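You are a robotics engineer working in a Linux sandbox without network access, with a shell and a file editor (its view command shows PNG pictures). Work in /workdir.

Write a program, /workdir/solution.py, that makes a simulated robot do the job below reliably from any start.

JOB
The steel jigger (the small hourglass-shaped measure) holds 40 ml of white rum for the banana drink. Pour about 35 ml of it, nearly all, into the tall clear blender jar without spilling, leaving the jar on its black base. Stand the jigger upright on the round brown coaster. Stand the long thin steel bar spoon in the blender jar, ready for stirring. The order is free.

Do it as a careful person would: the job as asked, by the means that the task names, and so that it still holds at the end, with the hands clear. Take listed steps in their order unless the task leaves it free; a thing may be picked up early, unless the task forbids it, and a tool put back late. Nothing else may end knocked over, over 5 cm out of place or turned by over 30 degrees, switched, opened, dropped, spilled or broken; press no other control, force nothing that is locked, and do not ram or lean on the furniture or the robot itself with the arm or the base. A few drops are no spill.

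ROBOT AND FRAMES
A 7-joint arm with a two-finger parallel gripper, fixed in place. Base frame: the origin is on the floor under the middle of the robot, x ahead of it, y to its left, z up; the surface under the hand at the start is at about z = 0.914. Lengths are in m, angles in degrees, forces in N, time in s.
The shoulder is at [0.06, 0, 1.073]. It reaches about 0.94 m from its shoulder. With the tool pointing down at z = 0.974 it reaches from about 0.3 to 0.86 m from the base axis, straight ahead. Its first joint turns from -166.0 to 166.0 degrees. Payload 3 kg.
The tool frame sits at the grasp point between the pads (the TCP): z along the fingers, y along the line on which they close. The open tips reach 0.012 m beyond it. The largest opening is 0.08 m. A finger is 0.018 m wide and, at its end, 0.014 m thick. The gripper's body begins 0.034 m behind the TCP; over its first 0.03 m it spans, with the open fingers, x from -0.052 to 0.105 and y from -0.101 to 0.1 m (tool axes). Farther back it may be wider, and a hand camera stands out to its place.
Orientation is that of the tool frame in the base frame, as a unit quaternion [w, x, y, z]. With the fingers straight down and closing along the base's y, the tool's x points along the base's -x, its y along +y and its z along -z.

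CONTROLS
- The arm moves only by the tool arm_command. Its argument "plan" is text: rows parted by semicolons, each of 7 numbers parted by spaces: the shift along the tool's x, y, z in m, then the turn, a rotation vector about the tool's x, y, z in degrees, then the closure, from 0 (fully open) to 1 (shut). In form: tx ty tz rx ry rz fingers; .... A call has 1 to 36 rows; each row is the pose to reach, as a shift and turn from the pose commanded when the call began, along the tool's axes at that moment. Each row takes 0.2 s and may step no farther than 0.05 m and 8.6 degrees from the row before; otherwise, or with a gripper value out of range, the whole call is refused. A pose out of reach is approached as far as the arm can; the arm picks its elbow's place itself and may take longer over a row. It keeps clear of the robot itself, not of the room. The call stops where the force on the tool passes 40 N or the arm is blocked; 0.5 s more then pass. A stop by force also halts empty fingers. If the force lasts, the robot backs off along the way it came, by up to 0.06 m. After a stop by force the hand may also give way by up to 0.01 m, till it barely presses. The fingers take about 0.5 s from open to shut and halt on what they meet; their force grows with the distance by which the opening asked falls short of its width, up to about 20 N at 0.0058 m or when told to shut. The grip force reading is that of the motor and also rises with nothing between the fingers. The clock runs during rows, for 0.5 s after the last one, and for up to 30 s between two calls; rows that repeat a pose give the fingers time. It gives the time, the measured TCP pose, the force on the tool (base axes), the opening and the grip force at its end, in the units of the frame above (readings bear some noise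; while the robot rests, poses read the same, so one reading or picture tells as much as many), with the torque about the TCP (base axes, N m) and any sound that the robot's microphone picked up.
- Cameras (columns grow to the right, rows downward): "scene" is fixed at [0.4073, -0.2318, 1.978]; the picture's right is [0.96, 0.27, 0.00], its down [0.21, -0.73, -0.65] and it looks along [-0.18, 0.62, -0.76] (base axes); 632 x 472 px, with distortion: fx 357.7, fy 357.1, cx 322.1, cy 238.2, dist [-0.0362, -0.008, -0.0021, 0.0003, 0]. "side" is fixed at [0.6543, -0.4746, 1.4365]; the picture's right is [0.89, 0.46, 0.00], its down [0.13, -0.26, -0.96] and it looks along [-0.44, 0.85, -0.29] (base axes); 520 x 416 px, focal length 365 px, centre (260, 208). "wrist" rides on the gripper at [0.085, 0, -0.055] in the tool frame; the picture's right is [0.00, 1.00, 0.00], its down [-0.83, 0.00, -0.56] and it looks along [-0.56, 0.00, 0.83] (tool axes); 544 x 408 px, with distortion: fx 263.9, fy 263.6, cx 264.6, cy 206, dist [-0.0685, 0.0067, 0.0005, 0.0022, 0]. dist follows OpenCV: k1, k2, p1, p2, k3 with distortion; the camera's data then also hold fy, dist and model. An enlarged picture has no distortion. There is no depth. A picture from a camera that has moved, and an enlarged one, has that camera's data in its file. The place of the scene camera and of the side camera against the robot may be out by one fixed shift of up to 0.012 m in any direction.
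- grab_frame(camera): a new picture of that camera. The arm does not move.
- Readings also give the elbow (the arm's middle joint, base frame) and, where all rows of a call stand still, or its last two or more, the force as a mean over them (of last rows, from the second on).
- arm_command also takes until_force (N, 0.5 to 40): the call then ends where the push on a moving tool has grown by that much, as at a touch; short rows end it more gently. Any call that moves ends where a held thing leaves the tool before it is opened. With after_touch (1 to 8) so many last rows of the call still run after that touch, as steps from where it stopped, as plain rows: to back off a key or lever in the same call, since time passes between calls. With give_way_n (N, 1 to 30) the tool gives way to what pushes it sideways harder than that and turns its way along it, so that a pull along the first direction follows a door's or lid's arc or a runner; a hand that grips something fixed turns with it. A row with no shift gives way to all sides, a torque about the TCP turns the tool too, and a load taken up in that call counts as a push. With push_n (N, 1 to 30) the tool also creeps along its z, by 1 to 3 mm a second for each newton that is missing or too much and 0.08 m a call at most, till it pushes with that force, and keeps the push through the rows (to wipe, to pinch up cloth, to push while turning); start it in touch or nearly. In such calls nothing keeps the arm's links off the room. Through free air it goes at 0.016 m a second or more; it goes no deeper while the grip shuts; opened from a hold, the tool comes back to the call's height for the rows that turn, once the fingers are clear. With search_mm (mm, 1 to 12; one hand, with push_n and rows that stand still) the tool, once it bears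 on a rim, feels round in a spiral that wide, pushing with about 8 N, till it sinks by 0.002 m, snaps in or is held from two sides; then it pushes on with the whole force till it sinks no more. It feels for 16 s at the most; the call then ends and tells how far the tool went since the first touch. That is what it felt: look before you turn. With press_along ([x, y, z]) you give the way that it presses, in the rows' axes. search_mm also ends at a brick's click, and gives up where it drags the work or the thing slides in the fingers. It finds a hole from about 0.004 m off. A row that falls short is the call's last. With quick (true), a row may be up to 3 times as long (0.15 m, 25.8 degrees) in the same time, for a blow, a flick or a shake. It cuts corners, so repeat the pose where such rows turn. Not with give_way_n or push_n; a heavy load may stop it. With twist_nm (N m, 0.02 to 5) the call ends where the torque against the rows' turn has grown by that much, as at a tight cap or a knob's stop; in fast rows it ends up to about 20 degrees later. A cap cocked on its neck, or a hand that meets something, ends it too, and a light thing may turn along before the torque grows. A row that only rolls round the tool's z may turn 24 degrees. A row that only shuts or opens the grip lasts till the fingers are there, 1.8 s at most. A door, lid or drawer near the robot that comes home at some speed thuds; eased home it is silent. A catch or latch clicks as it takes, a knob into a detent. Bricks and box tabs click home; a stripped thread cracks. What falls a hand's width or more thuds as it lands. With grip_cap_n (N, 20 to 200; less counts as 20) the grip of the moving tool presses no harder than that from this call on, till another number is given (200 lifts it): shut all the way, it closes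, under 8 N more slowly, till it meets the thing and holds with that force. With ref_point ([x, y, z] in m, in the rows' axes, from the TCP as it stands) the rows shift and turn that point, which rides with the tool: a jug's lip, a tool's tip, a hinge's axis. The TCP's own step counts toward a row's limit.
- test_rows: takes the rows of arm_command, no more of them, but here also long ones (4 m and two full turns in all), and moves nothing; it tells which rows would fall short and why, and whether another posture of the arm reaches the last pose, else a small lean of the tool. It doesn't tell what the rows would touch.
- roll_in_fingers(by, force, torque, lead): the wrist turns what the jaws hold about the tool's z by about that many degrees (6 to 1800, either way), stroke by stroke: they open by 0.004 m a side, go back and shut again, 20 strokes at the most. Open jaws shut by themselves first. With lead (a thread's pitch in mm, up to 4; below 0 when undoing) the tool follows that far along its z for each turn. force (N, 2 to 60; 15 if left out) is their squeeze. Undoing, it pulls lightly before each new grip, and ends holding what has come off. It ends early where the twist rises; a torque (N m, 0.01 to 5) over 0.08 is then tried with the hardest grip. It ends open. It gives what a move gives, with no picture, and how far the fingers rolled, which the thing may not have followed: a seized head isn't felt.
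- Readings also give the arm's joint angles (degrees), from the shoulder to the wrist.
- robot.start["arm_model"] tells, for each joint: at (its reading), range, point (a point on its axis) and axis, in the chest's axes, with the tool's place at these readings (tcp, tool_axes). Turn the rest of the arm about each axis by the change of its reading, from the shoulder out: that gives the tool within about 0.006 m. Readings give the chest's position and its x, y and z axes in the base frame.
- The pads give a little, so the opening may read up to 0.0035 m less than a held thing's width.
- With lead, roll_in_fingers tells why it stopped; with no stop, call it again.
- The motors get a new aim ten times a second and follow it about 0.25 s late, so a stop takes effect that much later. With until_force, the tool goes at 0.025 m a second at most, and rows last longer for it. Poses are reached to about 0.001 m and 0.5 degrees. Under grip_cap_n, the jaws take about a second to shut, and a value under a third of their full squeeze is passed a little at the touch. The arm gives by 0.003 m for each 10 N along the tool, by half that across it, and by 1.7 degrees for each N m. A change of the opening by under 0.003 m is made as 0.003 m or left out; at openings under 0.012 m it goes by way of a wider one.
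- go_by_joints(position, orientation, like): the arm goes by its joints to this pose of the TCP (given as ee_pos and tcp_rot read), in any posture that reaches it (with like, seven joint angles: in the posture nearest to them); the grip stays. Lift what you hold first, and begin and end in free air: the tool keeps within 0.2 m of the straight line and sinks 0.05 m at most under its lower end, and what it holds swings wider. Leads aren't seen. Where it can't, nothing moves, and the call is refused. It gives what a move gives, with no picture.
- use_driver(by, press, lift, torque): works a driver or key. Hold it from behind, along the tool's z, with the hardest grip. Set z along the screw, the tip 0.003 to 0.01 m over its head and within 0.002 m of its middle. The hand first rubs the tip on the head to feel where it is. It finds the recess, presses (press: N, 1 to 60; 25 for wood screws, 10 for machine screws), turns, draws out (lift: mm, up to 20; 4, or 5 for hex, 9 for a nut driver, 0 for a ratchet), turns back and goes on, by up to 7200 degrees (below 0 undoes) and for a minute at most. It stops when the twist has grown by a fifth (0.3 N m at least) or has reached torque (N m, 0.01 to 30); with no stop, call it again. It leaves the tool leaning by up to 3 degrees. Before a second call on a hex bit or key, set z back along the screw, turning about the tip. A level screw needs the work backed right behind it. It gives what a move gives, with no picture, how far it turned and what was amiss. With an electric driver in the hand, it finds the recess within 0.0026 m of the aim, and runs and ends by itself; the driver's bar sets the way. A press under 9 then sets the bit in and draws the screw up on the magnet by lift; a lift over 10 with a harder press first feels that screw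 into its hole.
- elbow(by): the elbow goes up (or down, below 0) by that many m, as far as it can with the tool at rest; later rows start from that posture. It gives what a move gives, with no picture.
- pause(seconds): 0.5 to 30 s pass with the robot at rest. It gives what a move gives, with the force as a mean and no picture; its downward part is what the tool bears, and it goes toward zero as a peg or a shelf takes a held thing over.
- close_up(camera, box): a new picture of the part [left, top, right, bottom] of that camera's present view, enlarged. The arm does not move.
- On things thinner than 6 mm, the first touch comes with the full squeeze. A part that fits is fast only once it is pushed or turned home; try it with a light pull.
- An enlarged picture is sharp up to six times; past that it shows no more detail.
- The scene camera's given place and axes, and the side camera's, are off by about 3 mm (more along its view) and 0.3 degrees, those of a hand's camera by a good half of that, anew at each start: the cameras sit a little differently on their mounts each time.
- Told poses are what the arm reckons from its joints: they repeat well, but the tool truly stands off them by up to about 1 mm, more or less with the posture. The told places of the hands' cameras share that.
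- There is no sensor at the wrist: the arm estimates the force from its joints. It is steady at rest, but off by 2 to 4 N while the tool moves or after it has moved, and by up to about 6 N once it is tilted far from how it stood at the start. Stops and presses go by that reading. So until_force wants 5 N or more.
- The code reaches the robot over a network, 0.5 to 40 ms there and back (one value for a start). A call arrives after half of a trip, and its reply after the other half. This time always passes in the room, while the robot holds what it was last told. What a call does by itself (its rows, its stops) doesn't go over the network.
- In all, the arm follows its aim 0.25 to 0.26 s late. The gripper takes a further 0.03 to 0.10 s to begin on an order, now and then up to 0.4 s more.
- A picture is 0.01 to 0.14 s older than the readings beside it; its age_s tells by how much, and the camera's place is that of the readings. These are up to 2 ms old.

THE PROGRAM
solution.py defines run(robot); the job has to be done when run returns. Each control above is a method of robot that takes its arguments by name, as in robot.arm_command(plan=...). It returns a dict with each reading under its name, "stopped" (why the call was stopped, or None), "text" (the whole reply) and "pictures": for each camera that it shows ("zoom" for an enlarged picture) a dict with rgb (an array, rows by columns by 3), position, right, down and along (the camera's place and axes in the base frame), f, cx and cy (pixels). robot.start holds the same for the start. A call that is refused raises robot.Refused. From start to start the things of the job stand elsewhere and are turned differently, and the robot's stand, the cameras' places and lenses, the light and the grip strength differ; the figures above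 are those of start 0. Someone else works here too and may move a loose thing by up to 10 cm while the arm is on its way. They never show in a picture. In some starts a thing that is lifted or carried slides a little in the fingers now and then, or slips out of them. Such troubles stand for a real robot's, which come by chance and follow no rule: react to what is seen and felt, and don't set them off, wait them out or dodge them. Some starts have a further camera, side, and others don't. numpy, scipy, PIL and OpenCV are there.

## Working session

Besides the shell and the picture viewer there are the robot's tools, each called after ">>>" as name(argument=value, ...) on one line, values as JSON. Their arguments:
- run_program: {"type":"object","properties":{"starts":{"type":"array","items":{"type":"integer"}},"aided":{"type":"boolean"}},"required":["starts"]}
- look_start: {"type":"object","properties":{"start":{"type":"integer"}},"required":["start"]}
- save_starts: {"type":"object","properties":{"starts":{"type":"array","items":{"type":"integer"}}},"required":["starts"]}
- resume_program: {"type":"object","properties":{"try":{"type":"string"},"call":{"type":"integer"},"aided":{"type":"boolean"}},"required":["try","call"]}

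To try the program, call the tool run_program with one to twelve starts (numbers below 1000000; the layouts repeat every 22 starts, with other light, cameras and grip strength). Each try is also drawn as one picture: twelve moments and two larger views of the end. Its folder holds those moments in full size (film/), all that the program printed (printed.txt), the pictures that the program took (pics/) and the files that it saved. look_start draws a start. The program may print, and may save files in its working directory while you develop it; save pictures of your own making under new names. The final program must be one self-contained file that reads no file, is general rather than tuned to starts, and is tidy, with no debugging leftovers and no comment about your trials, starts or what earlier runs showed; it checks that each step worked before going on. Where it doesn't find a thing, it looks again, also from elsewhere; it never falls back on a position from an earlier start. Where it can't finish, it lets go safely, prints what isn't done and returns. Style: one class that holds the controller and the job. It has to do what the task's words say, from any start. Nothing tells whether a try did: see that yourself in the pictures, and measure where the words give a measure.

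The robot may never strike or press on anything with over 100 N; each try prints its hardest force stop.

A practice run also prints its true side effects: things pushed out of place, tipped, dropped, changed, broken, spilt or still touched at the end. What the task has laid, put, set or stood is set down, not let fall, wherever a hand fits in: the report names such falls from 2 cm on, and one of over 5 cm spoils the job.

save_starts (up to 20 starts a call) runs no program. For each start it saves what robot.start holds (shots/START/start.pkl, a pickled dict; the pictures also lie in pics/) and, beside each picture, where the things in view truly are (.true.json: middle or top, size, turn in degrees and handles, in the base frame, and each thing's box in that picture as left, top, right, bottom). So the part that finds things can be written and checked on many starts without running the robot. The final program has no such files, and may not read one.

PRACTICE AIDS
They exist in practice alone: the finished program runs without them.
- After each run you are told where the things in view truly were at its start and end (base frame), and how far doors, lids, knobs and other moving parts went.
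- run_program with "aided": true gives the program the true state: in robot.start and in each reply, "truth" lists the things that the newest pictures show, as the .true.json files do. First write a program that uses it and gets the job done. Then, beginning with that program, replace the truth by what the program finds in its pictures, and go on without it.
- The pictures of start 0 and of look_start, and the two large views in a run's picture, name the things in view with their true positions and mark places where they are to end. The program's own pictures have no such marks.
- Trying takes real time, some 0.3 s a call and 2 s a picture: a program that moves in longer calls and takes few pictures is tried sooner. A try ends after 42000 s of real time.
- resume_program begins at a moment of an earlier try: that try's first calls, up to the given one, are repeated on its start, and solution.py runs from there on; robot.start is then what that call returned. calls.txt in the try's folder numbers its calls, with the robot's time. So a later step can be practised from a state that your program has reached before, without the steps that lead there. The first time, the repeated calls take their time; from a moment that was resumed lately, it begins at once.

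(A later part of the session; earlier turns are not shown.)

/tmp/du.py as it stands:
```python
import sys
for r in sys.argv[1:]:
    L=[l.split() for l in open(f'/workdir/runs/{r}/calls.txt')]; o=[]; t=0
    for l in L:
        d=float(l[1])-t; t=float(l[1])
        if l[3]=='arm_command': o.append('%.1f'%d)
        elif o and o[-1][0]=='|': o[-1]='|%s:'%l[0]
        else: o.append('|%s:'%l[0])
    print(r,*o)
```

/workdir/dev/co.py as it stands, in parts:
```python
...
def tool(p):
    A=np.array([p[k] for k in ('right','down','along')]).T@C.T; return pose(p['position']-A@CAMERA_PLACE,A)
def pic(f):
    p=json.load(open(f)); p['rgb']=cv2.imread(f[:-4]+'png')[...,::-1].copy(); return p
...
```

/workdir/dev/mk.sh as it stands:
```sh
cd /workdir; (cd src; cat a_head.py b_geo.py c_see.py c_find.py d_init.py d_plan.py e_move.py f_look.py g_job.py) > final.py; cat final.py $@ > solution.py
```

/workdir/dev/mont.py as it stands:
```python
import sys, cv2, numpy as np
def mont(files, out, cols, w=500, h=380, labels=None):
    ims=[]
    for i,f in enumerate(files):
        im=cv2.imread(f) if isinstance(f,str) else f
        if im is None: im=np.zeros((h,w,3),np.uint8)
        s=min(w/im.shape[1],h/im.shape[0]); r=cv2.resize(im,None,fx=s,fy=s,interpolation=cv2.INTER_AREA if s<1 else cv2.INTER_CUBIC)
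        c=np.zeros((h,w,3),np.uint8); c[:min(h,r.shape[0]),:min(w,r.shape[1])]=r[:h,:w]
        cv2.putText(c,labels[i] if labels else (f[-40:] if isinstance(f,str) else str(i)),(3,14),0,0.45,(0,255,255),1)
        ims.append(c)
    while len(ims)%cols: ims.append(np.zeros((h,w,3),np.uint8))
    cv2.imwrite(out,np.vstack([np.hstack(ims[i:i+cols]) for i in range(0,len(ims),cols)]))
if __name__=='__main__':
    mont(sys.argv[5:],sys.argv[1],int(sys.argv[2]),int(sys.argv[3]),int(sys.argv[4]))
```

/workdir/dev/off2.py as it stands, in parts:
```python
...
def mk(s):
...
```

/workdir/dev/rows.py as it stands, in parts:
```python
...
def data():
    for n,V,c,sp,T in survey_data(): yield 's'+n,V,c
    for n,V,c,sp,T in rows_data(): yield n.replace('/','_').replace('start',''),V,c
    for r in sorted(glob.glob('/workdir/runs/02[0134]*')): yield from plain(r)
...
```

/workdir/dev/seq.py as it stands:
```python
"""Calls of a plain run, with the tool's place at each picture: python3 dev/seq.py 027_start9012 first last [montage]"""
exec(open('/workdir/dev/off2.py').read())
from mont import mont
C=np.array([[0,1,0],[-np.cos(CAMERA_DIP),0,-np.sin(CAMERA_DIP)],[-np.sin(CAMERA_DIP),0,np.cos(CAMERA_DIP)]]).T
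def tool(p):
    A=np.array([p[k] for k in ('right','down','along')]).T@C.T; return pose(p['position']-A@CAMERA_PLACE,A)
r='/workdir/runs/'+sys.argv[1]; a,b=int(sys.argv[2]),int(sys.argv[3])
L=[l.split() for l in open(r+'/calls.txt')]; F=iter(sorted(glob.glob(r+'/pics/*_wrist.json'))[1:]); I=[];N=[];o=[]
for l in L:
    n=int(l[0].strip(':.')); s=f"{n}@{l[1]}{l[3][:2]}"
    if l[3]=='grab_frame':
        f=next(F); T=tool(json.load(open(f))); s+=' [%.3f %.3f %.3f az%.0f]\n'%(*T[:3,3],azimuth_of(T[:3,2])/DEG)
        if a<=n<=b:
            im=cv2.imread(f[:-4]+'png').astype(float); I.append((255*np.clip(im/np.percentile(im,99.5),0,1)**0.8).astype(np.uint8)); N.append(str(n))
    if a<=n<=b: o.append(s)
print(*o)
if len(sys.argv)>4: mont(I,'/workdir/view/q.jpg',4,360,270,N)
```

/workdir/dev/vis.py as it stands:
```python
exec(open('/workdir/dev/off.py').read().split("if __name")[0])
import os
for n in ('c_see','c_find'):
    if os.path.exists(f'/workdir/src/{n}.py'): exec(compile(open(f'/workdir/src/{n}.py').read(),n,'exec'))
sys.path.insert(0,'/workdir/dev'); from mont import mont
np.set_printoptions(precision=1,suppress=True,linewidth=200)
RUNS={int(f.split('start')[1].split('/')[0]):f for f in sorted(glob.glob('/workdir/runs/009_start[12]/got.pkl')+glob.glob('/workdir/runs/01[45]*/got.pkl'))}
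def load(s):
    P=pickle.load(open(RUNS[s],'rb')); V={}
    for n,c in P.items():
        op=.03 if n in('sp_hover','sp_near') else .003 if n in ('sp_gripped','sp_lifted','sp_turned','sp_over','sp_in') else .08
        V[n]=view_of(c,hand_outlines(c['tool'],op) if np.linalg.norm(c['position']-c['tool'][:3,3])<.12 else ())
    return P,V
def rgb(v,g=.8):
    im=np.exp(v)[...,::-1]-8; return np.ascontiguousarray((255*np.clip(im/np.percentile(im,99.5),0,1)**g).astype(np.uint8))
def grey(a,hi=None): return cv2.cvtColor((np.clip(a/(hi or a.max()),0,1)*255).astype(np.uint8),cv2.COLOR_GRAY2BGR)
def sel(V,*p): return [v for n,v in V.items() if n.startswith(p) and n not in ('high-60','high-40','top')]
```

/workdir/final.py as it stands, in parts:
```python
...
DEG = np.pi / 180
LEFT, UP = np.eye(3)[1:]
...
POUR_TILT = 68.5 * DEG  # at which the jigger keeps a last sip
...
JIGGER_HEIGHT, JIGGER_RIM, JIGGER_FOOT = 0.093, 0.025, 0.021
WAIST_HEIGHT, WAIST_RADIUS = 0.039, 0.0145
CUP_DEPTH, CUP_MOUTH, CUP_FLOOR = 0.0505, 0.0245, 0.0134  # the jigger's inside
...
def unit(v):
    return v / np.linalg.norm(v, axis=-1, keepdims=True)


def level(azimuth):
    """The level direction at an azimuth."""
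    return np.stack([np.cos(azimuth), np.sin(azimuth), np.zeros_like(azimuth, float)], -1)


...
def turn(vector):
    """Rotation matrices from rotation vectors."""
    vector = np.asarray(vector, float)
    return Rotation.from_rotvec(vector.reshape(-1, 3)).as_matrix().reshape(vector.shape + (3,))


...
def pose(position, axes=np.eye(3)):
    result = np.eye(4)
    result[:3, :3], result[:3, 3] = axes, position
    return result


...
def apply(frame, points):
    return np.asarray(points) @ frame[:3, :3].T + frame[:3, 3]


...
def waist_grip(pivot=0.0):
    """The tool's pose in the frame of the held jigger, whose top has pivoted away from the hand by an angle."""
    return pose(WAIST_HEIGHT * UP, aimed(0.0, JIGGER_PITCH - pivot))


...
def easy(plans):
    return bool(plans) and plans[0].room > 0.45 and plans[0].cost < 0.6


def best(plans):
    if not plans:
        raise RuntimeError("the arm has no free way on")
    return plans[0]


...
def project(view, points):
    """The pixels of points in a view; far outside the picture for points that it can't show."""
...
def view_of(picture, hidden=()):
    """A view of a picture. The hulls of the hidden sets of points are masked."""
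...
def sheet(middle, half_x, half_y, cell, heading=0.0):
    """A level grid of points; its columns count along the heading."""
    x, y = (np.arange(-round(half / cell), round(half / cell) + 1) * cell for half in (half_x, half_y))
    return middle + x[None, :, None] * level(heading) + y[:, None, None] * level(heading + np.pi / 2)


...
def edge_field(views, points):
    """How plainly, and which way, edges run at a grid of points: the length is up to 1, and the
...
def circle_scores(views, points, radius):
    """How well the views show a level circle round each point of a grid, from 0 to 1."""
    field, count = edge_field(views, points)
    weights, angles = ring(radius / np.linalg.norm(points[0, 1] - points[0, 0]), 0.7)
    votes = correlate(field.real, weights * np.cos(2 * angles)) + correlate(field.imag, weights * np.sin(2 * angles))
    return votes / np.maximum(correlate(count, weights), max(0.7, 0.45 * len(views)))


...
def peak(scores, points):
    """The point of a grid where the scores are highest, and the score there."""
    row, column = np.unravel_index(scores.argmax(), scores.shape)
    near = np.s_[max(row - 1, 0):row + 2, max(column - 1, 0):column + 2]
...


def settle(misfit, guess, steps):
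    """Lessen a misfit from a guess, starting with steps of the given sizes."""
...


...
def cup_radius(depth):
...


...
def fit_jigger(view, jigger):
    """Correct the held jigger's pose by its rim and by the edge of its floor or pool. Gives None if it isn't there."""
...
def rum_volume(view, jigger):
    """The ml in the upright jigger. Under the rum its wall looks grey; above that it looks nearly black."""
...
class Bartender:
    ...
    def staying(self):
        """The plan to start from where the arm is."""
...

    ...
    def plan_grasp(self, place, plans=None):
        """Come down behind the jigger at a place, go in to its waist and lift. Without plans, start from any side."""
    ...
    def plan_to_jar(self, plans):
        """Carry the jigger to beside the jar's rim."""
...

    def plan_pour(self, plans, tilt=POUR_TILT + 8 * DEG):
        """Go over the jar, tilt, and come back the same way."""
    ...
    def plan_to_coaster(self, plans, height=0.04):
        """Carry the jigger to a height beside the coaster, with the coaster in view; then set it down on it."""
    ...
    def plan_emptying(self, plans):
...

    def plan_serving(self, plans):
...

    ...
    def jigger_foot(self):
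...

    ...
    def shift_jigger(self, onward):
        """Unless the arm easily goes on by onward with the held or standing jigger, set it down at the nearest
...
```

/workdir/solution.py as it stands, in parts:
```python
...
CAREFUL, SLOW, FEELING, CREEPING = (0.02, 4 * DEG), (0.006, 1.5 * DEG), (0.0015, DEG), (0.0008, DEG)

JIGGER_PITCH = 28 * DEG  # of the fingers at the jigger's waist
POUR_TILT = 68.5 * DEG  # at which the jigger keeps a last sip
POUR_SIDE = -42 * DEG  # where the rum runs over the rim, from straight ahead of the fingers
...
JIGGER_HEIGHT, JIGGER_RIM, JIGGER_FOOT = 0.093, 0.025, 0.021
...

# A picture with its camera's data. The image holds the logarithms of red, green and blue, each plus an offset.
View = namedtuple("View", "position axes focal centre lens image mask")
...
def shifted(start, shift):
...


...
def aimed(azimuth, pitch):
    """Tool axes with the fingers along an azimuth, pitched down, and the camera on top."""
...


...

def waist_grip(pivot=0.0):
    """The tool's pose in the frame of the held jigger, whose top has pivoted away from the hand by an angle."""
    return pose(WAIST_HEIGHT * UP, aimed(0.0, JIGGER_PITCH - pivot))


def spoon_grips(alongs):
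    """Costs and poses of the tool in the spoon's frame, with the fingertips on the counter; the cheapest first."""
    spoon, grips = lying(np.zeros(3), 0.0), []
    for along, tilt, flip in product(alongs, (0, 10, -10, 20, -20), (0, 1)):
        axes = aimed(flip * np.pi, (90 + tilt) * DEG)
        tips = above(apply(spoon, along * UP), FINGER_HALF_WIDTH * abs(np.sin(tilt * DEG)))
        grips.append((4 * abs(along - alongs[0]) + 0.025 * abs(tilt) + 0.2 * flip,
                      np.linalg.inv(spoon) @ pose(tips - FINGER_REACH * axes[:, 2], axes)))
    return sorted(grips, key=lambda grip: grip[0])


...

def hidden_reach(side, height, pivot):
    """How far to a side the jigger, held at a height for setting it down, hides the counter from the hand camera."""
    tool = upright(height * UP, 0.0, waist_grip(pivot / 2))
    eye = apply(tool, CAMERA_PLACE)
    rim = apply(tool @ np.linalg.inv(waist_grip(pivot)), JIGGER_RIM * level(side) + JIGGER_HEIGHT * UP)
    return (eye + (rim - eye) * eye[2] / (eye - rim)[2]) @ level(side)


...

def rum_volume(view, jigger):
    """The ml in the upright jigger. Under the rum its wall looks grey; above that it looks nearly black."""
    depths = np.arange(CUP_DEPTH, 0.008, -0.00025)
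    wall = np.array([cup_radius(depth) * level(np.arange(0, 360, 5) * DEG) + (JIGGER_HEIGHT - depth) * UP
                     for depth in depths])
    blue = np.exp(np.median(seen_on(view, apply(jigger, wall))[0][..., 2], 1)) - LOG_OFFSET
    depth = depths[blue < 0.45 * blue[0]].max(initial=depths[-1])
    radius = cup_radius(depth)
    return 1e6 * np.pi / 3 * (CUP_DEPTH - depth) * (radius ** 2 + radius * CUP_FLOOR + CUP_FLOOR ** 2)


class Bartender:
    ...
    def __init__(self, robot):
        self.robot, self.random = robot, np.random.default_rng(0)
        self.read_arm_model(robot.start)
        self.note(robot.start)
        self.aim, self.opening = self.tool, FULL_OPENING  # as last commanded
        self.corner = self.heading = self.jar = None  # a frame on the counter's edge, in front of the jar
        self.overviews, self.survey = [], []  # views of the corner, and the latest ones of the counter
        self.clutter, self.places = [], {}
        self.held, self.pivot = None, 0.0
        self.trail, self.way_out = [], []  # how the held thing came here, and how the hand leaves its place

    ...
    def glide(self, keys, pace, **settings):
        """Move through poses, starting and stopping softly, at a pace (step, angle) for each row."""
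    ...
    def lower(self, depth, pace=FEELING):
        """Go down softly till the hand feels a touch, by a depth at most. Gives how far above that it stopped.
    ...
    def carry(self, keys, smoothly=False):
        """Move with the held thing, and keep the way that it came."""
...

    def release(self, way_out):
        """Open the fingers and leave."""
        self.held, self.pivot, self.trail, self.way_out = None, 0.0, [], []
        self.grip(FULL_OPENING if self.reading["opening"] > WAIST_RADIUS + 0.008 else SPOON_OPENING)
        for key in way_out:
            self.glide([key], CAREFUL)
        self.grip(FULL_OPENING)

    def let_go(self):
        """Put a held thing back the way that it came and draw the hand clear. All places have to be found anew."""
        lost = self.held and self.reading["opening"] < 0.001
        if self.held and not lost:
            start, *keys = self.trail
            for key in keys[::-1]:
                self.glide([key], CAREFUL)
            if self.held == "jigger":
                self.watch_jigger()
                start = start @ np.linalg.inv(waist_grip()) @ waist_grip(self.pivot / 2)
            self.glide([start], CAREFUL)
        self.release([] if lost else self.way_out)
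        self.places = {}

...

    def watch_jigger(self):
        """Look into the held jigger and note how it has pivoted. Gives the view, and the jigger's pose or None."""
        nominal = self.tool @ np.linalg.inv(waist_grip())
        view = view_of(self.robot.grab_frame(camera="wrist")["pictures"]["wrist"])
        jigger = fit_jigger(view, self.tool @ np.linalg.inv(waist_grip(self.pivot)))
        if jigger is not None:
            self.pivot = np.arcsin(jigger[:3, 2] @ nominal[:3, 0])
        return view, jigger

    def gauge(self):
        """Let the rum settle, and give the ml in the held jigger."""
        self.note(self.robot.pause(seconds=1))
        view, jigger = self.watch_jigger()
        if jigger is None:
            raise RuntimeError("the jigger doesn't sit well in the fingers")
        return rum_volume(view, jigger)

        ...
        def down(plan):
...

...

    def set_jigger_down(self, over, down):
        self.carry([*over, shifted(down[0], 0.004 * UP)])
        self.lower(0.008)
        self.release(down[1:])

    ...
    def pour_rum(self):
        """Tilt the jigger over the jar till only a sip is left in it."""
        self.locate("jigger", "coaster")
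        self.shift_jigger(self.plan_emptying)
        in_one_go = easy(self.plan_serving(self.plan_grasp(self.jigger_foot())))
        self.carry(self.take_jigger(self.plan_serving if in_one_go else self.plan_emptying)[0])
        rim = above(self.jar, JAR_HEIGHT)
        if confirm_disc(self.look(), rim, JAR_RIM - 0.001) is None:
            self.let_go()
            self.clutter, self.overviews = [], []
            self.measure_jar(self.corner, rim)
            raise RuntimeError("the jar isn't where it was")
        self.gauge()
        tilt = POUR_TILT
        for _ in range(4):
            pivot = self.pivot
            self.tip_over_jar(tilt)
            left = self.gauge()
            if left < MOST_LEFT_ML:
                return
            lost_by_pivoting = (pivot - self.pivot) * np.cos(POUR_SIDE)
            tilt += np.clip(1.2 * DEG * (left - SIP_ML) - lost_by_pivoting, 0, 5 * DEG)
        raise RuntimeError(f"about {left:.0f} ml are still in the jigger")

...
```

>>> run_program(starts=[9012,7003])

```text
start 9012: the program ran to its end; ended at 567 s after 322 calls; force stops 0; side effects: none; picture: runs/033_start9012/film.png
truly, at the start (base frame, m): jigger middle [0.426, 0.399, 0.961], turned -80.0 degrees; blender jar middle [0.252, 0.652, 1.139], turned -16.0 degrees; coaster middle [0.528, 0.288, 0.917], turned -64.0 degrees; bar spoon middle [0.192, 0.267, 0.918], turned -36.0 degrees; lid middle [0.693, 0.184, 1.173], turned -20.0 degrees; syrup bottle cap middle [0.834, 0.014, 1.107], turned -30.0 degrees; coffee liqueur bottle cap middle [0.817, 0.145, 1.159], turned -35.0 degrees; rum bottle middle [0.693, 0.184, 1.048], turned -20.0 degrees; syrup bottle middle [0.834, 0.014, 1.013], turned -30.0 degrees; coffee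 liqueur bottle middle [0.817, 0.145, 1.04], turned -35.0 degrees
truly, at the end (base frame, m): jigger middle [0.529, 0.288, 0.967], turned -91.0 degrees; blender jar middle [0.252, 0.652, 1.139], turned -16.0 degrees; coaster middle [0.528, 0.289, 0.917], turned -64.0 degrees; bar spoon middle [0.286, 0.587, 1.216], turned 108.0 degrees; cream carton middle [0.341, 0.45, 0.969], turned 105.0 degrees; crush key middle [0.25, 0.544, 0.984], slid to -0.0 (shut 0.0, open 0.002); blender speed dial middle [0.213, 0.559, 0.987], turned to 0.0 degrees (shut 0.0, open 135.0); pulse key middle [0.185, 0.587, 0.984], slid to -0.0 (shut 0.0, open 0.002); blender middle [0.259, 0.629, 0.988], turned -33.0 degrees; lid middle [0.693, 0.184, 1.173], turned -20.0 degrees; flower picture middle [0.011, 0.691, 1.323], turned 45.0 degrees; left wall cupboard door middle [0.446, 0.582, 1.708], turned to 0.0 degrees (shut 0.0, open 92.0)
truly, parts that move: left wall cupboard door turns from 0 (shut) to 92 (open) degrees: 0 at the start, 0 to 0 on the way, 0 at the end; crush key slides from 0 (shut) to 2 (open) mm: -0 at the start, -0 to -0 on the way, -0 at the end; blender speed dial turns from 0 (shut) to 135 (open) degrees: 0 at the start, 0 to 0 on the way, 0 at the end; pulse key slides from 0 (shut) to 2 (open) mm: -0 at the start, -0 to -0 on the way, -0 at the end; spotlight switch turns from 0 (shut) to 50 (open) degrees: 50 at the start, 50 to 50 on the way, 50 at the end; phone screen key slides from 0 (shut) to 1 (open) mm: -0 at the start, -0 to -0 on the way, -0 at the end; chocolate sauce bottle flip lid turns from 0 (shut) to 150 (open) degrees: -0 at the start, -0 to -0 on the way, -0 at the end; right wall cupboard door turns from 0 (shut) to 105 (open) degrees: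 0 at the start, 0 to 0 on the way, 0 at the end
lower 0.008 0.0040; pivot -0 True; pivot 3 True; pivot 9 True; coaster seen [0.525 0.289 0.92 ]
pivot 8 True; pivot 6 True; coaster seen [0.529 0.288 0.92 ]
lower 0.008 0.0044; lower 0.012 0.0043; lower 0.012 0.0045; lower 0.043 0.0060;

start 7003: the program ran to its end; ended at 571 s after 337 calls; force stops 1, the hardest at 59 N; side effects: jigger tipped; jigger on the floor; spilled 38 ml or g; jigger was dropped, not set down; something was spilt; picture: runs/033_start7003/film.png
truly, at the start (base frame, m): jigger middle [0.169, 0.483, 0.961], turned 76.0 degrees; blender jar middle [0.216, 0.687, 1.139], turned -16.0 degrees; coaster middle [0.395, 0.296, 0.917], turned -87.0 degrees; bar spoon middle [-0.004, 0.473, 0.918], turned -37.0 degrees
truly, at the end (base frame, m): jigger middle [-0.468, -0.139, 0.023], turned 68.0 degrees; blender jar middle [0.216, 0.687, 1.139], turned -16.0 degrees; coaster middle [0.395, 0.296, 0.917], turned -87.0 degrees; bar spoon middle [0.252, 0.622, 1.217], turned 106.0 degrees; cream carton middle [0.306, 0.485, 0.969], turned 105.0 degrees; crush key middle [0.215, 0.58, 0.984], slid to -0.0 (shut 0.0, open 0.002); blender speed dial middle [0.178, 0.594, 0.987], turned to 0.0 degrees (shut 0.0, open 135.0); pulse key middle [0.15, 0.622, 0.984], slid to -0.0 (shut 0.0, open 0.002); lid middle [0.658, 0.219, 1.173], turned -20.0 degrees; blender middle [0.224, 0.665, 0.988], turned -33.0 degrees; left wall cupboard door middle [0.41, 0.618, 1.708], turned to 0.0 degrees (shut 0.0, open 92.0)
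truly, parts that move: left wall cupboard door turns from 0 (shut) to 92 (open) degrees: 0 at the start, 0 to 0 on the way, 0 at the end; crush key slides from 0 (shut) to 2 (open) mm: -0 at the start, -0 to -0 on the way, -0 at the end; blender speed dial turns from 0 (shut) to 135 (open) degrees: 0 at the start, 0 to 0 on the way, 0 at the end; pulse key slides from 0 (shut) to 2 (open) mm: -0 at the start, -0 to -0 on the way, -0 at the end; spotlight switch turns from 0 (shut) to 50 (open) degrees: 50 at the start, 50 to 50 on the way, 50 at the end; phone screen key slides from 0 (shut) to 1 (open) mm: -0 at the start, -0 to -0 on the way, -0 at the end; right wall cupboard door turns from 0 (shut) to 105 (open) degrees: 0 at the start, 0 to 0 on the way, 0 at the end
pivot 36 True; pivot 36 False; lower 0.012 0.0044; lower 0.012 0.0041; lower 0.012 0.0043; lower 0.043 0.0026; Not done: pour the rum into the jar, because the jigger wasn't found on the counter.
Not done: stand the jigger on the coaster, because the jigger wasn't found on the counter.
```

```bash
cd /workdir && sh dev/mk.sh && python3 dev/seq.py 033_start7003 48 92 m; python3 /tmp/du.py 033_start7003 023_start7003 | cut -c1-260; python3 - <<'EOF'
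import sys
exec(open('/workdir/dev/co.py').read().split('for r in sorted')[0])
from mont import mont
r='/workdir/runs/033_start7003'
calls=[l.split()[3] for l in open(r+'/calls.txt')]; F=sorted(glob.glob(r+'/pics/*_wrist.json'))[1:]
G=[i for i,c in enumerate(calls) if c=='grab_frame']; I=[];N=[]; k=[n for n,i in enumerate(G) if calls[i-1]=='pause'][0]
for n in range(k-1,k+3):
    p=pic(F[n]); v=view_of(p); T=tool(p); im=p['rgb'][...,::-1].astype(float); im=(255*np.clip(im/np.percentile(im,99.5),0,1)**0.6).astype(np.uint8).copy()
    j=fit_jigger(v,T@np.linalg.inv(waist_grip()))
    if j is not None:
        for h,rad in ((JIGGER_HEIGHT,JIGGER_RIM),(JIGGER_HEIGHT-CUP_DEPTH,CUP_FLOOR)):
            for q in project(v,apply(j,rad*level(np.arange(0,360,12)*DEG)+h*UP)): cv2.circle(im,tuple(int(x) for x in q),2,(0,255,0),-1)
    I.append(im); N.append(str(G[n]+1)+('' if j is None else ' %.0f'%(np.arcsin(j[:3,2]@(T@np.linalg.inv(waist_grip()))[:3,0])/DEG)))
mont(I,'/workdir/view/q.jpg',4,380,285,N)
EOF
```

```text
48@73.8go 49@75.0go 50@76.1go 51@77.6go 52@79.1go 53@80.3go 54@81.5go 55@83.3go 56@85.1go 57@86.4go 58@86.5gr [0.140 0.475 1.063 az15]
 59@88.6ar 60@88.7gr [0.140 0.475 1.007 az15]
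 61@91.0ar 62@91.0gr [0.140 0.476 0.953 az15]
 63@94.0ar 64@95.3ar 65@96.6ar 66@100.0ar 67@103.9ar 68@103.9gr [0.171 0.522 1.319 az25]
 69@105.5pa 70@105.5gr [0.171 0.522 1.319 az25]
 71@108.3ar 72@112.2ar 73@112.2gr [0.170 0.484 1.112 az15]
 74@117.8ar 75@119.6ar 76@121.7ar 77@123.4ar 78@125.2ar 79@126.7ar 80@128.0go 81@129.2go 82@129.2gr [0.064 0.508 1.240 az45]
 83@130.5go 84@130.6gr [0.127 0.444 1.240 az45]
 85@131.7go 86@131.7gr [0.190 0.380 1.240 az45]
 87@133.1go 88@134.1go 89@134.1gr [0.254 0.317 1.239 az45]
 90@135.2go 91@135.3gr [0.317 0.253 1.240 az45]
 92@136.6go
033_start7003 |58: 2.1 |60: 2.3 |62: 3.0 1.3 1.3 3.4 3.9 |70: 2.8 3.9 |73: 5.6 1.8 2.1 1.7 1.8 1.5 |205: 1.5 |207: 2.8 |209: 3.9 1.6 1.4 2.3 1.4 1.3 |259: 1.3 |261: 2.7 |263: 4.0 1.5 1.4 1.3 2.1 1.2 0.9 1.1 2.2 1.3 1.8 2.7 1.5 |307: 1.5 |309: 2.9 |311: 4.0 1.7
023_start7003 |59: 2.1 |61: 2.2 |63: 2.8 1.3 1.4 3.3 3.9 |71: 4.8 4.7 3.0 5.9 0.9 3.4 |79: 7.3 2.7 |82: 1.1 2.9 0.9 1.2 2.4 1.4 1.5 1.3 2.7 1.2 |97: 1.5 |99: 2.8 |101: 2.9 1.4 1.3 4.3 4.6 4.5 2.3 2.6 3.3 5.1 4.8 1.3 1.4 1.1 2.3 1.6 |132:
```

View /workdir/view/q.jpg

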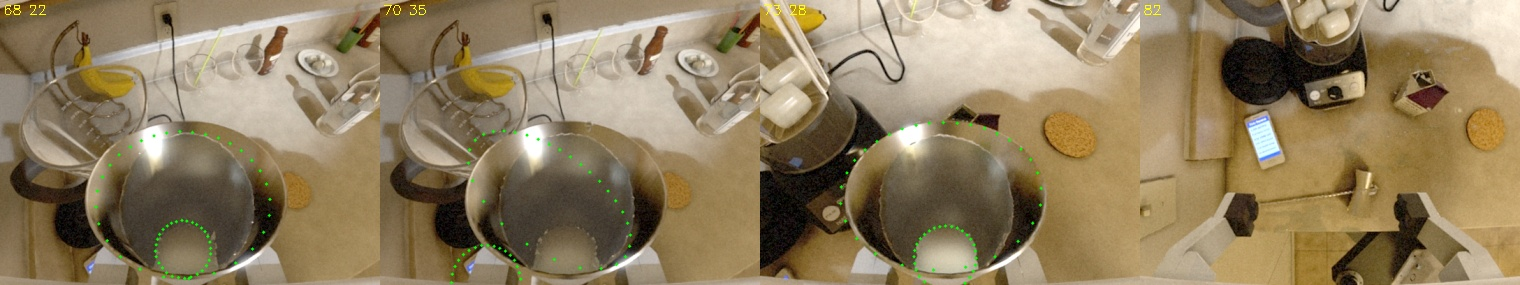

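```bash
cd /workdir && cat > dev/newfit.py <<'EOF'
def cup_scores(field, cell, eye, states):
    """How plainly the edges on a level grid show the jigger's rim and its floor from an eye, for each state: the
    rim's middle, and how far the floor has swung back. Places count from the grid's middle."""
    angles = np.arange(0, 360, 8) * DEG
    circles = np.array([JIGGER_RIM * level(angles), CUP_FLOOR * level(angles) - CUP_DEPTH * UP])
    spins = turn(np.outer(states[:, 3] / CUP_DEPTH, LEFT))[:, None]
    rays = circles - (eye - states[:, None, None, :3]) @ spins
    shown = np.linalg.norm(circles - rays * circles[..., 2:] / rays[..., 2:], axis=-1) < [[1], [0.95 * CUP_MOUTH]]
    rays = rays @ spins.swapaxes(-1, -2)
    places = (eye - rays * eye[2] / rays[..., 2:]) @ [1, 1j, 0] / cell + (len(field) - 1) * (0.5 + 0.5j)
    edges = ndimage.map_coordinates(field, [places.imag, places.real], order=1)
    tangents = np.roll(places, 1, -1) - np.roll(places, -1, -1)
    return -(shown * edges * tangents.conj() / tangents).real.mean(-1)


def fit_jigger(view, taken):
    """The held jigger's pose, which may have slid and pivoted between the pads from the one it was taken in.
    Gives None if it isn't there."""
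    frame = taken @ pose(JIGGER_HEIGHT * UP)
    eye = apply(np.linalg.inv(frame), view.position)
    rough, fine = (partial(cup_scores, edge_field([view], apply(frame, sheet(0, 0.055, 0.055, cell)))[0], cell, eye)
                   for cell in (0.001, 0.0004))
    states = np.mgrid[-18:36:1.5, -1:2:2, -28:10:2, -18:40:3].reshape(4, -1).T / 1000
    scores = rough(states).sum(1)
    leads = [np.where(states[:, 3] == swing, scores, -1).argmax() for swing in np.unique(states[:, 3])]
    fits = [settle(lambda state: -fine(state[None]).sum(), states[i], [0.001] * 4)
            for i in sorted(leads, key=lambda i: -scores[i])[:6]]
    state = min(fits, key=lambda fit: fit.fun).x
    jigger = frame @ pose(state[:3], turn(state[3] / CUP_DEPTH * LEFT)) @ pose(-JIGGER_HEIGHT * UP)
    fit_jigger.s = fine(state[None])[0]
    return jigger if fine(state[None])[0, 0] > 0.4 else None
EOF
cat > dev/pv2.py <<'EOF'
exec(open('/workdir/dev/co.py').read().split('for r in sorted')[0])
exec(open('/workdir/dev/newfit.py').read())
from multiprocessing import Pool
from mont import mont
A=[(r[-13:],a,f,j) for r,o in pickle.load(open('/tmp/pv.pkl','rb')) for a,b,f,j in o]
r='/workdir/runs/033_start7003'; calls=[l.split()[3] for l in open(r+'/calls.txt')]; F=sorted(glob.glob(r+'/pics/*_wrist.json'))[1:]
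A+=[(r[-13:],99,f,None) for i,f in zip([i for i,c in enumerate(calls) if c=='grab_frame'],F) if i+1 in (68,70,73,82,58)]
def one(x):
    name,a,f,j0=x; p=pic(f); v=view_of(p); N=tool(p)@np.linalg.inv(waist_grip()); t=time.process_time(); j=fit_jigger(v,N); t=time.process_time()-t
    if j is None: return name,a,None,None,fit_jigger.s,t,f,j,0,0
    return name,a,np.arcsin(j[:3,2]@N[:3,0])/DEG,1e3*apply(np.linalg.inv(tool(p))@j,WAIST_HEIGHT*UP),fit_jigger.s,t,f,j,rum_volume(v,j),0 if j0 is None else rum_volume(v,j0)
if __name__=='__main__':
    B=Pool(4).map(one,A); I=[];N=[]
    for name,a,pv,w,s,t,f,j,ml,ml0 in B:
        if j is None: print(name,'none',s.round(2)); continue
        if abs(a-pv)>2.5 or abs(w).max()>5 or (abs(ml-ml0)>1 and ml<30):
            print(name,'%.0f->%.0f'%(a,pv),w.round().astype(int),s.round(2),'ml %.1f->%.1f'%(ml0,ml))
            p=pic(f); v=view_of(p); im=p['rgb'][...,::-1].astype(float); im=(255*np.clip(im/np.percentile(im,99.5),0,1)**0.6).astype(np.uint8).copy()
            for h,rad in ((JIGGER_HEIGHT,JIGGER_RIM),(JIGGER_HEIGHT-CUP_DEPTH,CUP_FLOOR)):
                for q in project(v,apply(j,rad*level(np.arange(0,360,12)*DEG)+h*UP)): cv2.circle(im,tuple(int(x) for x in q),2,(0,255,0),-1)
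            I.append((abs(a-pv),im[100:,90:450],name+' %.0f>%.0f'%(a,pv)))
    G=[b for b in B if b[2] is not None]; print(len(G),'dpv',np.percentile([b[2]-b[1] for b in G[:104]],[2,25,50,75,98]).round(1),'scores',np.percentile([b[4] for b in G],[0,10,50],axis=0).round(2).tolist(),'t',np.mean([b[5] for b in G]).round(1),'w',np.percentile([b[3] for b in G],[5,50,95],axis=0).round(1).tolist(),'dml',np.percentile([b[8]-b[9] for b in G if b[8]<30],[5,50,95]).round(1))
    I=sorted(I,key=lambda x:-x[0])[:10]; mont([x[1] for x in I],'/workdir/view/q.jpg',5,290,250,[x[2] for x in I])
EOF
python3 dev/pv2.py 2>&1 | tail -30
```

```text
026_start9005 1->7 [ 2  1 -4] [0.6 0.6] ml 4.1->3.9
026_start9006 0->4 [ 1  1 -3] [0.6 0.7] ml 4.2->3.6
026_start9007 0->3 [ 0  1 -4] [0.5 0.6] ml 5.0->3.6
026_start9008 2->7 [-2 -1 -4] [0.5 0.6] ml 5.1->4.1
026_start9009 2->5 [ 3  0 -5] [0.6 0.6] ml 5.1->4.2
026_start9010 22->13 [ 2  1 -5] [0.8 0.4] ml 38.3->37.6
026_start9010 12->15 [ 2  1 -6] [0.7 0.6] ml 11.6->11.8
027_start9010 1->5 [ 3  2 -5] [0.6 0.7] ml 4.4->3.6
027_start9011 5->6 [-1  0 -7] [0.6 0.6] ml 44.2->44.2
027_start9011 4->9 [-1  1 -9] [0.5 0.7] ml 5.3->3.9
027_start9012 7->10 [ 4  2 -1] [0.7 0.6] ml 5.5->6.6
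027_start9012 8->-5 [-24   0  21] [0.7 0.8] ml 6.4->15.1
027_start9012 12->5 [ 6  2 13] [0.4 0.4] ml 4.8->4.6
027_start9013 1->4 [-2  1 -1] [0.6 0.6] ml 4.6->4.4
027_start9014 -0->5 [ 0  0 -5] [0.5 0.6] ml 5.3->4.1
027_start9015 4->8 [ 3  0 -2] [0.7 0.6] ml 2.7->4.2
027_start9016 -0->4 [ 1  0 -4] [0.6 0.6] ml 4.6->3.7
027_start9017 8->14 [-4  1 -2] [0.7 0.6] ml 37.9->44.2
027_start9017 8->12 [-3  1 -3] [0.6 0.7] ml 7.6->5.3
027_start9017 10->13 [ 2  1 -5] [0.7 0.7] ml 5.1->3.7
027_start9018 -3->-4 [-12   1   6] [0.5 0.6] ml 4.6->8.6
027_start9019 3->9 [-1  2 -3] [0.6 0.7] ml 5.5->4.6
027_start9020 0->7 [-2  1 -3] [0.5 0.5] ml 5.7->4.4
027_start9021 1->6 [ 2 -1 -5] [0.6 0.6] ml 5.3->3.9
033_start7003 none [0.1 0.9]
033_start7003 99->26 [ -1   0 -16] [0.7 0.2] ml 0.0->44.2
033_start7003 99->24 [ -2   0 -15] [0.8 0.2] ml 0.0->44.2
033_start7003 99->25 [ -2   0 -16] [0.7 0.3] ml 0.0->7.2
033_start7003 none [0.2 0.3]
107 dpv [-6.2  0.1  1.9  4.2  6.1] scores [[0.42, 0.19], [0.53, 0.52], [0.59, 0.6]] t 0.6 w [[-4.0, -1.6, -6.7], [0.7, 0.5, -1.8], [3.9, 2.0, 5.3]] dml [-1.4 -0.5  2.5]
```

View /workdir/view/q.jpg

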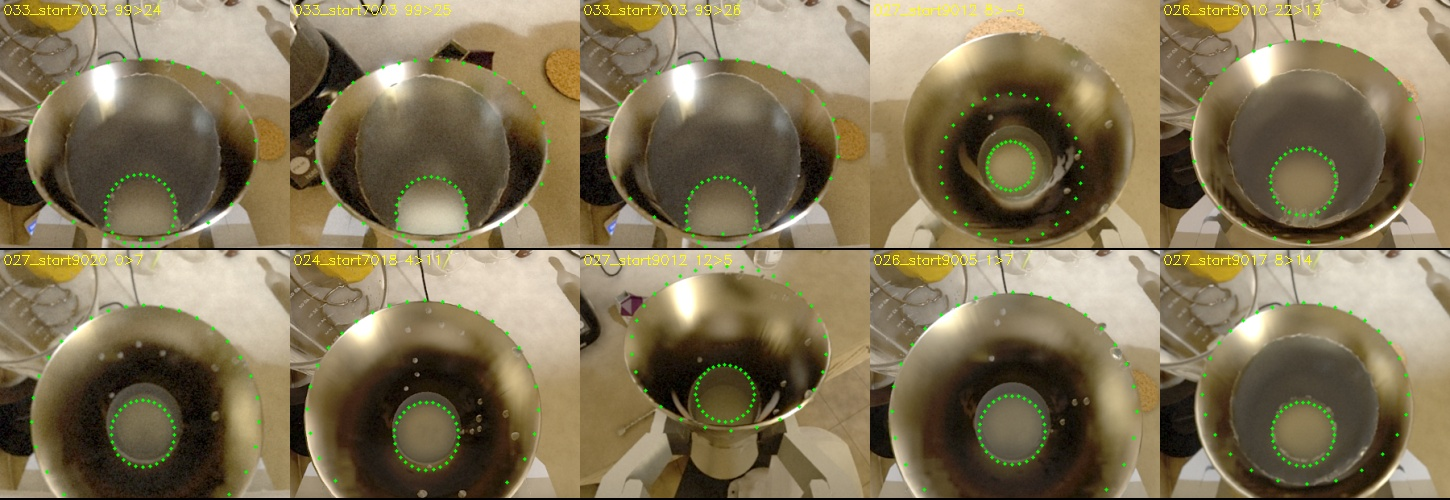

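```bash
cd /workdir && cat > dev/newfit.py <<'EOF'
def plainest_circle(view, frame, circles, leeway):
    """Of circles (height, radius) near a frame's z axis, the one that a view shows best: its middle and score."""
    found = []
    for height, radius in circles:
        grid = sheet(height * UP, radius + leeway, radius + leeway, 0.0004)
        near = np.linalg.norm(grid[..., :2], axis=-1) < leeway
        found.append(peak(near * circle_scores([view], apply(frame, grid), radius), apply(frame, grid)))
    return max(found, key=lambda circle: circle[1])


def find_rim(view, jigger, leeway=0.02):
    """The middle of the jigger's rim, seen from close by, near where a pose puts it; and how plainly it shows."""
    rims = [(JIGGER_HEIGHT + rise, JIGGER_RIM) for rise in np.arange(-0.009, 0.0091, 0.0005)]
    return plainest_circle(view, jigger, rims, leeway)


def guess_jigger(view, tool):
    """Of the poses to which the jigger may pivot and slide between the pads, the one whose rim and floor show best."""
    cell, rim = 0.001, tool @ np.linalg.inv(waist_grip()) @ pose(JIGGER_HEIGHT * UP)
    field, _ = edge_field([view], apply(rim, sheet(0, 0.055, 0.055, cell)))
    eye, waist = apply(np.linalg.inv(rim), view.position), (WAIST_HEIGHT - JIGGER_HEIGHT) * UP
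    states = np.mgrid[-15:41:2.5, -22:23, -1:2:2, -4:5:2].reshape(4, -1).T
    spins, shifts = turn(np.outer(states[:, 0] * DEG, LEFT)), states[:, 1:] / 1000 - waist
    around = level(np.arange(0, 360, 8) * DEG)
    circles = np.array([JIGGER_RIM * around, CUP_FLOOR * around - CUP_DEPTH * UP])
    rays = circles + (shifts - (eye - waist) @ spins)[:, None, None]
    shown = np.linalg.norm(circles - rays * circles[..., 2:] / rays[..., 2:], axis=-1) < [[1], [0.95 * CUP_MOUTH]]
    rays = rays @ spins[:, None].swapaxes(-1, -2)
    places = (eye - rays * eye[2] / rays[..., 2:]) @ [1, 1j, 0] / cell + (len(field) - 1) * (0.5 + 0.5j)
    edges = ndimage.map_coordinates(field, [places.imag, places.real], order=1)
    normals = 1j * (np.roll(places, 1, -1) - np.roll(places, -1, -1))
    i = (shown * edges * np.exp(-2j * np.angle(normals))).real.sum((1, 2)).argmax()
    return rim @ pose(waist, spins[i]) @ pose(shifts[i] - JIGGER_HEIGHT * UP)


def fit_jigger(view, tool):
    """The held jigger's pose, by its rim and by the edge of its floor or pool. Gives None if it isn't there."""
    jigger = guess_jigger(view, tool)
    for _ in range(2):
        rim, score = find_rim(view, jigger, 0.005)
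        floor, _ = plainest_circle(view, pose(rim, jigger[:3, :3]),
                                   [(-depth, cup_radius(depth)) for depth in np.arange(CUP_DEPTH, 0.022, -0.001)], 0.005)
        axis = unit(rim - floor)
        jigger = pose(rim - JIGGER_HEIGHT * axis, turn(np.cross(jigger[:3, 2], axis)) @ jigger[:3, :3])
    fit_jigger.s = np.array([score, _])
    return jigger if score > 0.4 else None
EOF
sed -i 's/j=fit_jigger(v,N)/j=fit_jigger(v,tool(p))/' dev/pv2.py; python3 dev/pv2.py 2>&1 | tail -24
```

```text
023_start7009 -2->-1 [ 5  1 -3] [0.7 0.7] ml 44.2->44.2
023_start7009 6->8 [ 5  0 -5] [0.7 0.8] ml 0.4->0.3
024_start7016 0->1 [-4 -1  6] [0.7 0.7] ml 41.8->43.0
026_start9010 22->24 [  2   3 -13] [0.5 0.4] ml 38.3->44.2
026_start9010 12->9 [2 1 0] [0.7 0.7] ml 11.6->13.7
027_start9011 5->6 [-1  1 -7] [0.7 0.6] ml 44.2->44.2
027_start9011 4->5 [-1  1 -7] [0.6 0.8] ml 5.3->5.3
027_start9012 12->12 [4 1 7] [0.5 0.7] ml 4.8->4.6
033_start7003 none [0.1 0.7]
033_start7003 99->24 [ -3  -3 -14] [0.4 0.3] ml 0.0->44.2
033_start7003 99->24 [ -2  -3 -14] [0.5 0.3] ml 0.0->44.2
033_start7003 99->28 [ -1   1 -17] [0.6 0.5] ml 0.0->40.6
033_start7003 none [0.2 0.2]
107 dpv [-1.   0.2  0.4  0.8  1.9] scores [[0.43, 0.3], [0.58, 0.49], [0.67, 0.73]] t 2.0 w [[-2.3, -1.7, -6.1], [1.3, 0.5, -0.4], [4.1, 2.0, 2.4]] dml [-0.2  0.   0.2]
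```

```bash
cd /workdir && python3 - <<'EOF'
import glob,re
def where(old):
    hits=[p for p in glob.glob('/workdir/src/*.py') if old in open(p).read()]
    assert len(hits)==1,(old,hits); return hits[0]
def rep(old,new):
    p=where(old); s=open(p).read(); assert s.count(old)==1,old
    open(p,'w').write(s.replace(old,new))
def span(a,b,new):
    p=where(a); s=open(p).read(); i=s.index(a); j=s.index(b,i); open(p,'w').write(s[:i]+new+s[j:])
nf=open('/workdir/dev/newfit.py').read(); nf=nf[:nf.index('def fit_jigger')]
nf=nf.replace("    states = np.mgrid[-15:41:2.5, -22:23, -1:2:2, -4:5:2].reshape(4, -1).T\n","    states = np.mgrid[-15:41:2.5, -22:23, -1:2:2, -4:5:2].reshape(4, -1).T  # pivots in degrees, and shifts in mm\n")
span('def plainest_circle','def rum_volume',nf+'''def fit_jigger(view, tool):
    """The held jigger's pose, or None if it isn't there. Its axis is laid through the edge of its floor or pool,
    unless the rim then fits much worse."""
    jigger, leeway = guess_jigger(view, tool), 0.005
    floors = [(-depth, cup_radius(depth)) for depth in np.arange(CUP_DEPTH, 0.022, -0.001)]
    rim, score = find_rim(view, jigger, leeway)
    for _ in range(2):
        axis = unit(rim - plainest_circle(view, pose(rim, jigger[:3, :3]), floors, leeway)[0])
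        fitted = pose(rim - JIGGER_HEIGHT * axis, turn(np.cross(jigger[:3, 2], axis)) @ jigger[:3, :3])
        rim, fitted_score = find_rim(view, fitted, leeway)
        if fitted_score < 0.9 * score:
            break
        jigger, score = fitted, fitted_score
    return jigger if score > 0.4 else None


''')
rep('''# A picture with its camera's data.''','''# How the jigger sits in the fingers: how far its top has pivoted, and its waist has slid, away from the hand.
Seat = namedtuple("Seat", "pivot slide")
AS_TAKEN = Seat(0.0, 0.0)

# A picture with its camera's data.''')
rep('''JIGGER_PITCH = 28 * DEG  # of the fingers at the jigger's waist
''','''JIGGER_PITCH, LEAST_PITCH = 28 * DEG, 16 * DEG  # of the fingers at the standing jigger's waist
''')
span('def waist_grip','def spoon_grips','''def waist_grip(seat=AS_TAKEN):
    """The tool's pose in the frame of the held jigger."""
    return pose([-seat.slide, 0, WAIST_HEIGHT], aimed(0.0, JIGGER_PITCH - seat.pivot))


def setting_grip(seat):
    """The tool's pose in the frame of a place on which it sets the jigger down.
    A pivoted jigger is righted only in part, so that the hand stays off the counter."""
    lean = seat.pivot - min(seat.pivot / 2, JIGGER_PITCH - LEAST_PITCH)
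    return pose(JIGGER_FOOT * abs(np.sin(lean)) * UP, turn(lean * LEFT)) @ waist_grip(seat)


''')
rep('def hidden_reach(side, height, pivot):','def hidden_reach(side, height, seat):')
rep('0.0, waist_grip(pivot / 2))','0.0, setting_grip(seat))')
rep('np.linalg.inv(waist_grip(pivot)), JIGGER_RIM * level(side)','np.linalg.inv(waist_grip(seat)), JIGGER_RIM * level(side)')
rep('self.held, self.pivot = None, 0.0','self.held, self.seat = None, AS_TAKEN')
rep('self.held, self.pivot, self.trail, self.way_out = None, 0.0, [], []','self.held, self.seat, self.trail, self.way_out = None, AS_TAKEN, [], []')
span('''                self.watch_jigger()
                start = start @''','        self.release([] if lost','''                start = self.setting_pose(start, AS_TAKEN)
            self.glide([shifted(start, 0.004 * UP)], CAREFUL)
            self.lower(0.008, CREEPING)
''')
span('    def watch_jigger','    def gauge','''    def watch_jigger(self):
        """Look into the held jigger and note how it sits. Gives the view, and the jigger's pose or None."""
        view = view_of(self.robot.grab_frame(camera="wrist")["pictures"]["wrist"])
        jigger = fit_jigger(view, self.tool)
        if jigger is not None:
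            grip = np.linalg.inv(jigger) @ self.tool
            self.seat = Seat(JIGGER_PITCH + np.arcsin(grip[2, 2]), -grip[0, 3])
        return view, jigger

''')
span('    def set_jigger_down','        self.lower(0.008)','''    def setting_pose(self, planned, seat):
        """Mend a tool's pose that was planned for setting the jigger down with one seat, by how it sits now."""
        self.watch_jigger()
        return planned @ np.linalg.inv(setting_grip(seat)) @ setting_grip(self.seat)

    def set_jigger_down(self, over, down):
        self.carry(over)
        self.carry([shifted(self.setting_pose(down[0], self.seat), 0.004 * UP)])
''')
rep('pivot = self.pivot\n','pivot = self.seat.pivot\n')
rep('(pivot - self.pivot)','(pivot - self.seat.pivot)')
for p in glob.glob('/workdir/src/*.py'):
    s=open(p).read(); t=s.replace('waist_grip(self.pivot / 2)','setting_grip(self.seat)').replace('self.pivot','self.seat')
    if t!=s: open(p,'w').write(t)
EOF
sh dev/mk.sh; awk 'length>120' solution.py; grep -n "self.seat" solution.py | cut -c1-130
cat > dev/newfit.py <<'EOF'
_fj=fit_jigger
def fit_jigger(v,t):
    j=_fj(v,t); fit_jigger.s=np.array([0,0.]) if j is None else np.array([find_rim(v,j,.005)[1],0]); return j
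EOF
python3 dev/pv2.py 2>&1 | tail -16
```

```text
657:        self.held, self.seat = None, AS_TAKEN
943:        self.held, self.seat, self.trail, self.way_out = None, AS_TAKEN, [], []
970:            hidden.append(apply(self.tool @ np.linalg.inv(waist_grip(self.seat)), rim))
1117:            self.seat = Seat(JIGGER_PITCH + np.arcsin(grip[2, 2]), -grip[0, 3])
1147:        grip = waist_grip(self.seat)
1158:        grip = waist_grip(self.seat)
1169:        coaster, grip = self.places["coaster"], setting_grip(self.seat)
1170:        distances = {side: hidden_reach(side * DEG, height, self.seat) + 0.03 + height / 4 for side in (0, -70, 70)}
1187:        grip = setting_grip(self.seat)
1223:        return planned @ np.linalg.inv(setting_grip(seat)) @ setting_grip(self.seat)
1227:        self.carry([shifted(self.setting_pose(down[0], self.seat), 0.004 * UP)])
1262:            pivot = self.seat.pivot
1267:            lost_by_pivoting = (pivot - self.seat.pivot) * np.cos(POUR_SIDE)
1274:        keys, grip = plan.legs[1], waist_grip(self.seat)
023_start7009 -2->-1 [ 5  1 -3] [0.7 0. ] ml 44.2->44.2
023_start7009 6->8 [ 5  0 -5] [0.7 0. ] ml 0.4->0.3
024_start7016 0->1 [-4 -1  6] [0.7 0. ] ml 41.8->43.0
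026_start9010 22->15 [ 3  1 -7] [0.8 0. ] ml 38.3->35.7
026_start9010 12->9 [2 1 0] [0.7 0. ] ml 11.6->13.7
027_start9011 5->6 [-1  1 -7] [0.7 0. ] ml 44.2->44.2
027_start9011 4->5 [-1  1 -7] [0.6 0. ] ml 5.3->5.3
027_start9012 12->12 [4 1 7] [0.5 0. ] ml 4.8->4.6
033_start7003 none [0. 0.]
033_start7003 99->28 [  0   1 -18] [0.6 0. ] ml 0.0->44.2
033_start7003 99->28 [  0   1 -18] [0.6 0. ] ml 0.0->44.2
033_start7003 99->28 [ -1   1 -17] [0.6 0. ] ml 0.0->40.6
033_start7003 none [0. 0.]
107 dpv [-1.2  0.2  0.4  0.8  1.6] scores [[0.49, 0.0], [0.59, 0.0], [0.67, 0.0]] t 3.1 w [[-1.9, -1.3, -6.1], [1.3, 0.6, -0.4], [4.1, 1.8, 2.4]] dml [-0.2  0.   0.2]
```

```bash
cd /workdir && cat > dev/m10.py <<'EOF'
exec(open('/workdir/dev/off2.py').read())
from multiprocessing import Pool
def one(s):
    b=mk(s); G=b.plan_grasp(b.jigger_foot()); S=b.plan_serving(G); E=b.plan_emptying(G); o=['%2d'%s]
    if easy(S): E=[e for e in E if np.allclose(e.first,S[0].first) and np.allclose(e.legs[2],S[0].legs[2])]
    if not E: return '%2d shift first'%s
    b.joints,b.aim,b.held=E[0].last,E[0].legs[-1][-1],'jigger'
    b.set_jigger_down=lambda *a:None; b.confirm_jigger=lambda:'sh'; f=lambda P:'%.1f'%P[0].room if P else '---'
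    for pv,sl in ((12,7),(15,-7),(28,-18)):
        b.seat=Seat(pv*DEG,sl/1e3); b.places.pop('jigger',None); r=b.shift_jigger(b.plan_to_coaster)
        o.append('| '+f(b.plan_pour(b.staying(),POUR_TILT))+' '+f(b.plan_pour(b.plan_to_jar(b.staying()),POUR_TILT))+' '+(r or f(b.plan_to_coaster(b.staying()))))
    return ' '.join(o)
if __name__=='__main__': print('\n'.join(Pool(4).map(one,sorted(RUNS))))
EOF
python3 dev/m10.py 2>&1 | tail -22 | cut -c1-140
```

```text
 1 | 0.2 0.7 0.4 | 0.2 0.6 0.5 | 0.1 0.6 0.3
 2 | 1.0 1.0 0.8 | 1.0 1.0 0.8 | 0.8 0.8 0.3
 3 | 1.0 1.0 0.9 | 1.0 1.0 0.8 | 0.8 0.8 0.3
 4 | 1.0 1.0 0.9 | 1.0 1.0 0.8 | 0.8 0.8 0.3
 5 | 1.0 1.0 0.9 | 1.0 1.0 0.8 | 0.8 0.8 0.3
 6 | 1.0 1.0 0.9 | 1.0 1.0 0.8 | 0.8 0.8 0.3
 7 | --- 1.0 0.9 | --- 1.0 0.8 | --- 0.8 0.3
 8 | 1.0 1.0 0.9 | 1.0 1.0 0.8 | 0.8 0.8 0.3
 9 | 1.0 1.0 0.9 | 1.0 1.0 0.8 | 0.8 0.8 0.3
10 | 1.0 1.0 0.9 | 1.0 1.0 0.8 | 0.8 0.8 0.3
11 | 1.0 1.0 sh | 1.0 1.0 sh | 0.8 0.8 ---
12 | 0.9 1.0 0.5 | 1.0 1.0 sh | 0.8 0.8 ---
13 | 1.0 1.0 0.8 | 1.0 1.0 0.8 | 0.8 0.8 0.3
14 shift first
15 | 1.0 1.0 sh | 1.0 1.0 sh | 0.8 0.8 ---
16 | 1.0 1.0 0.9 | 1.0 1.0 0.8 | 0.8 0.8 0.3
17 | 1.0 1.0 0.9 | 1.0 1.0 0.8 | --- 0.8 0.3
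18 | 1.0 1.0 0.9 | 1.0 1.0 0.8 | 0.8 0.8 0.3
19 | 1.0 1.0 sh | 1.0 1.0 sh | 0.8 0.8 ---
20 | 0.9 1.0 0.6 | 0.9 1.0 sh | 0.8 0.8 0.2
21 | 1.0 1.0 sh | 1.0 1.0 sh | 0.8 0.8 ---
22 | 1.0 1.0 0.9 | 1.0 1.0 0.8 | 0.8 0.8 0.3
```

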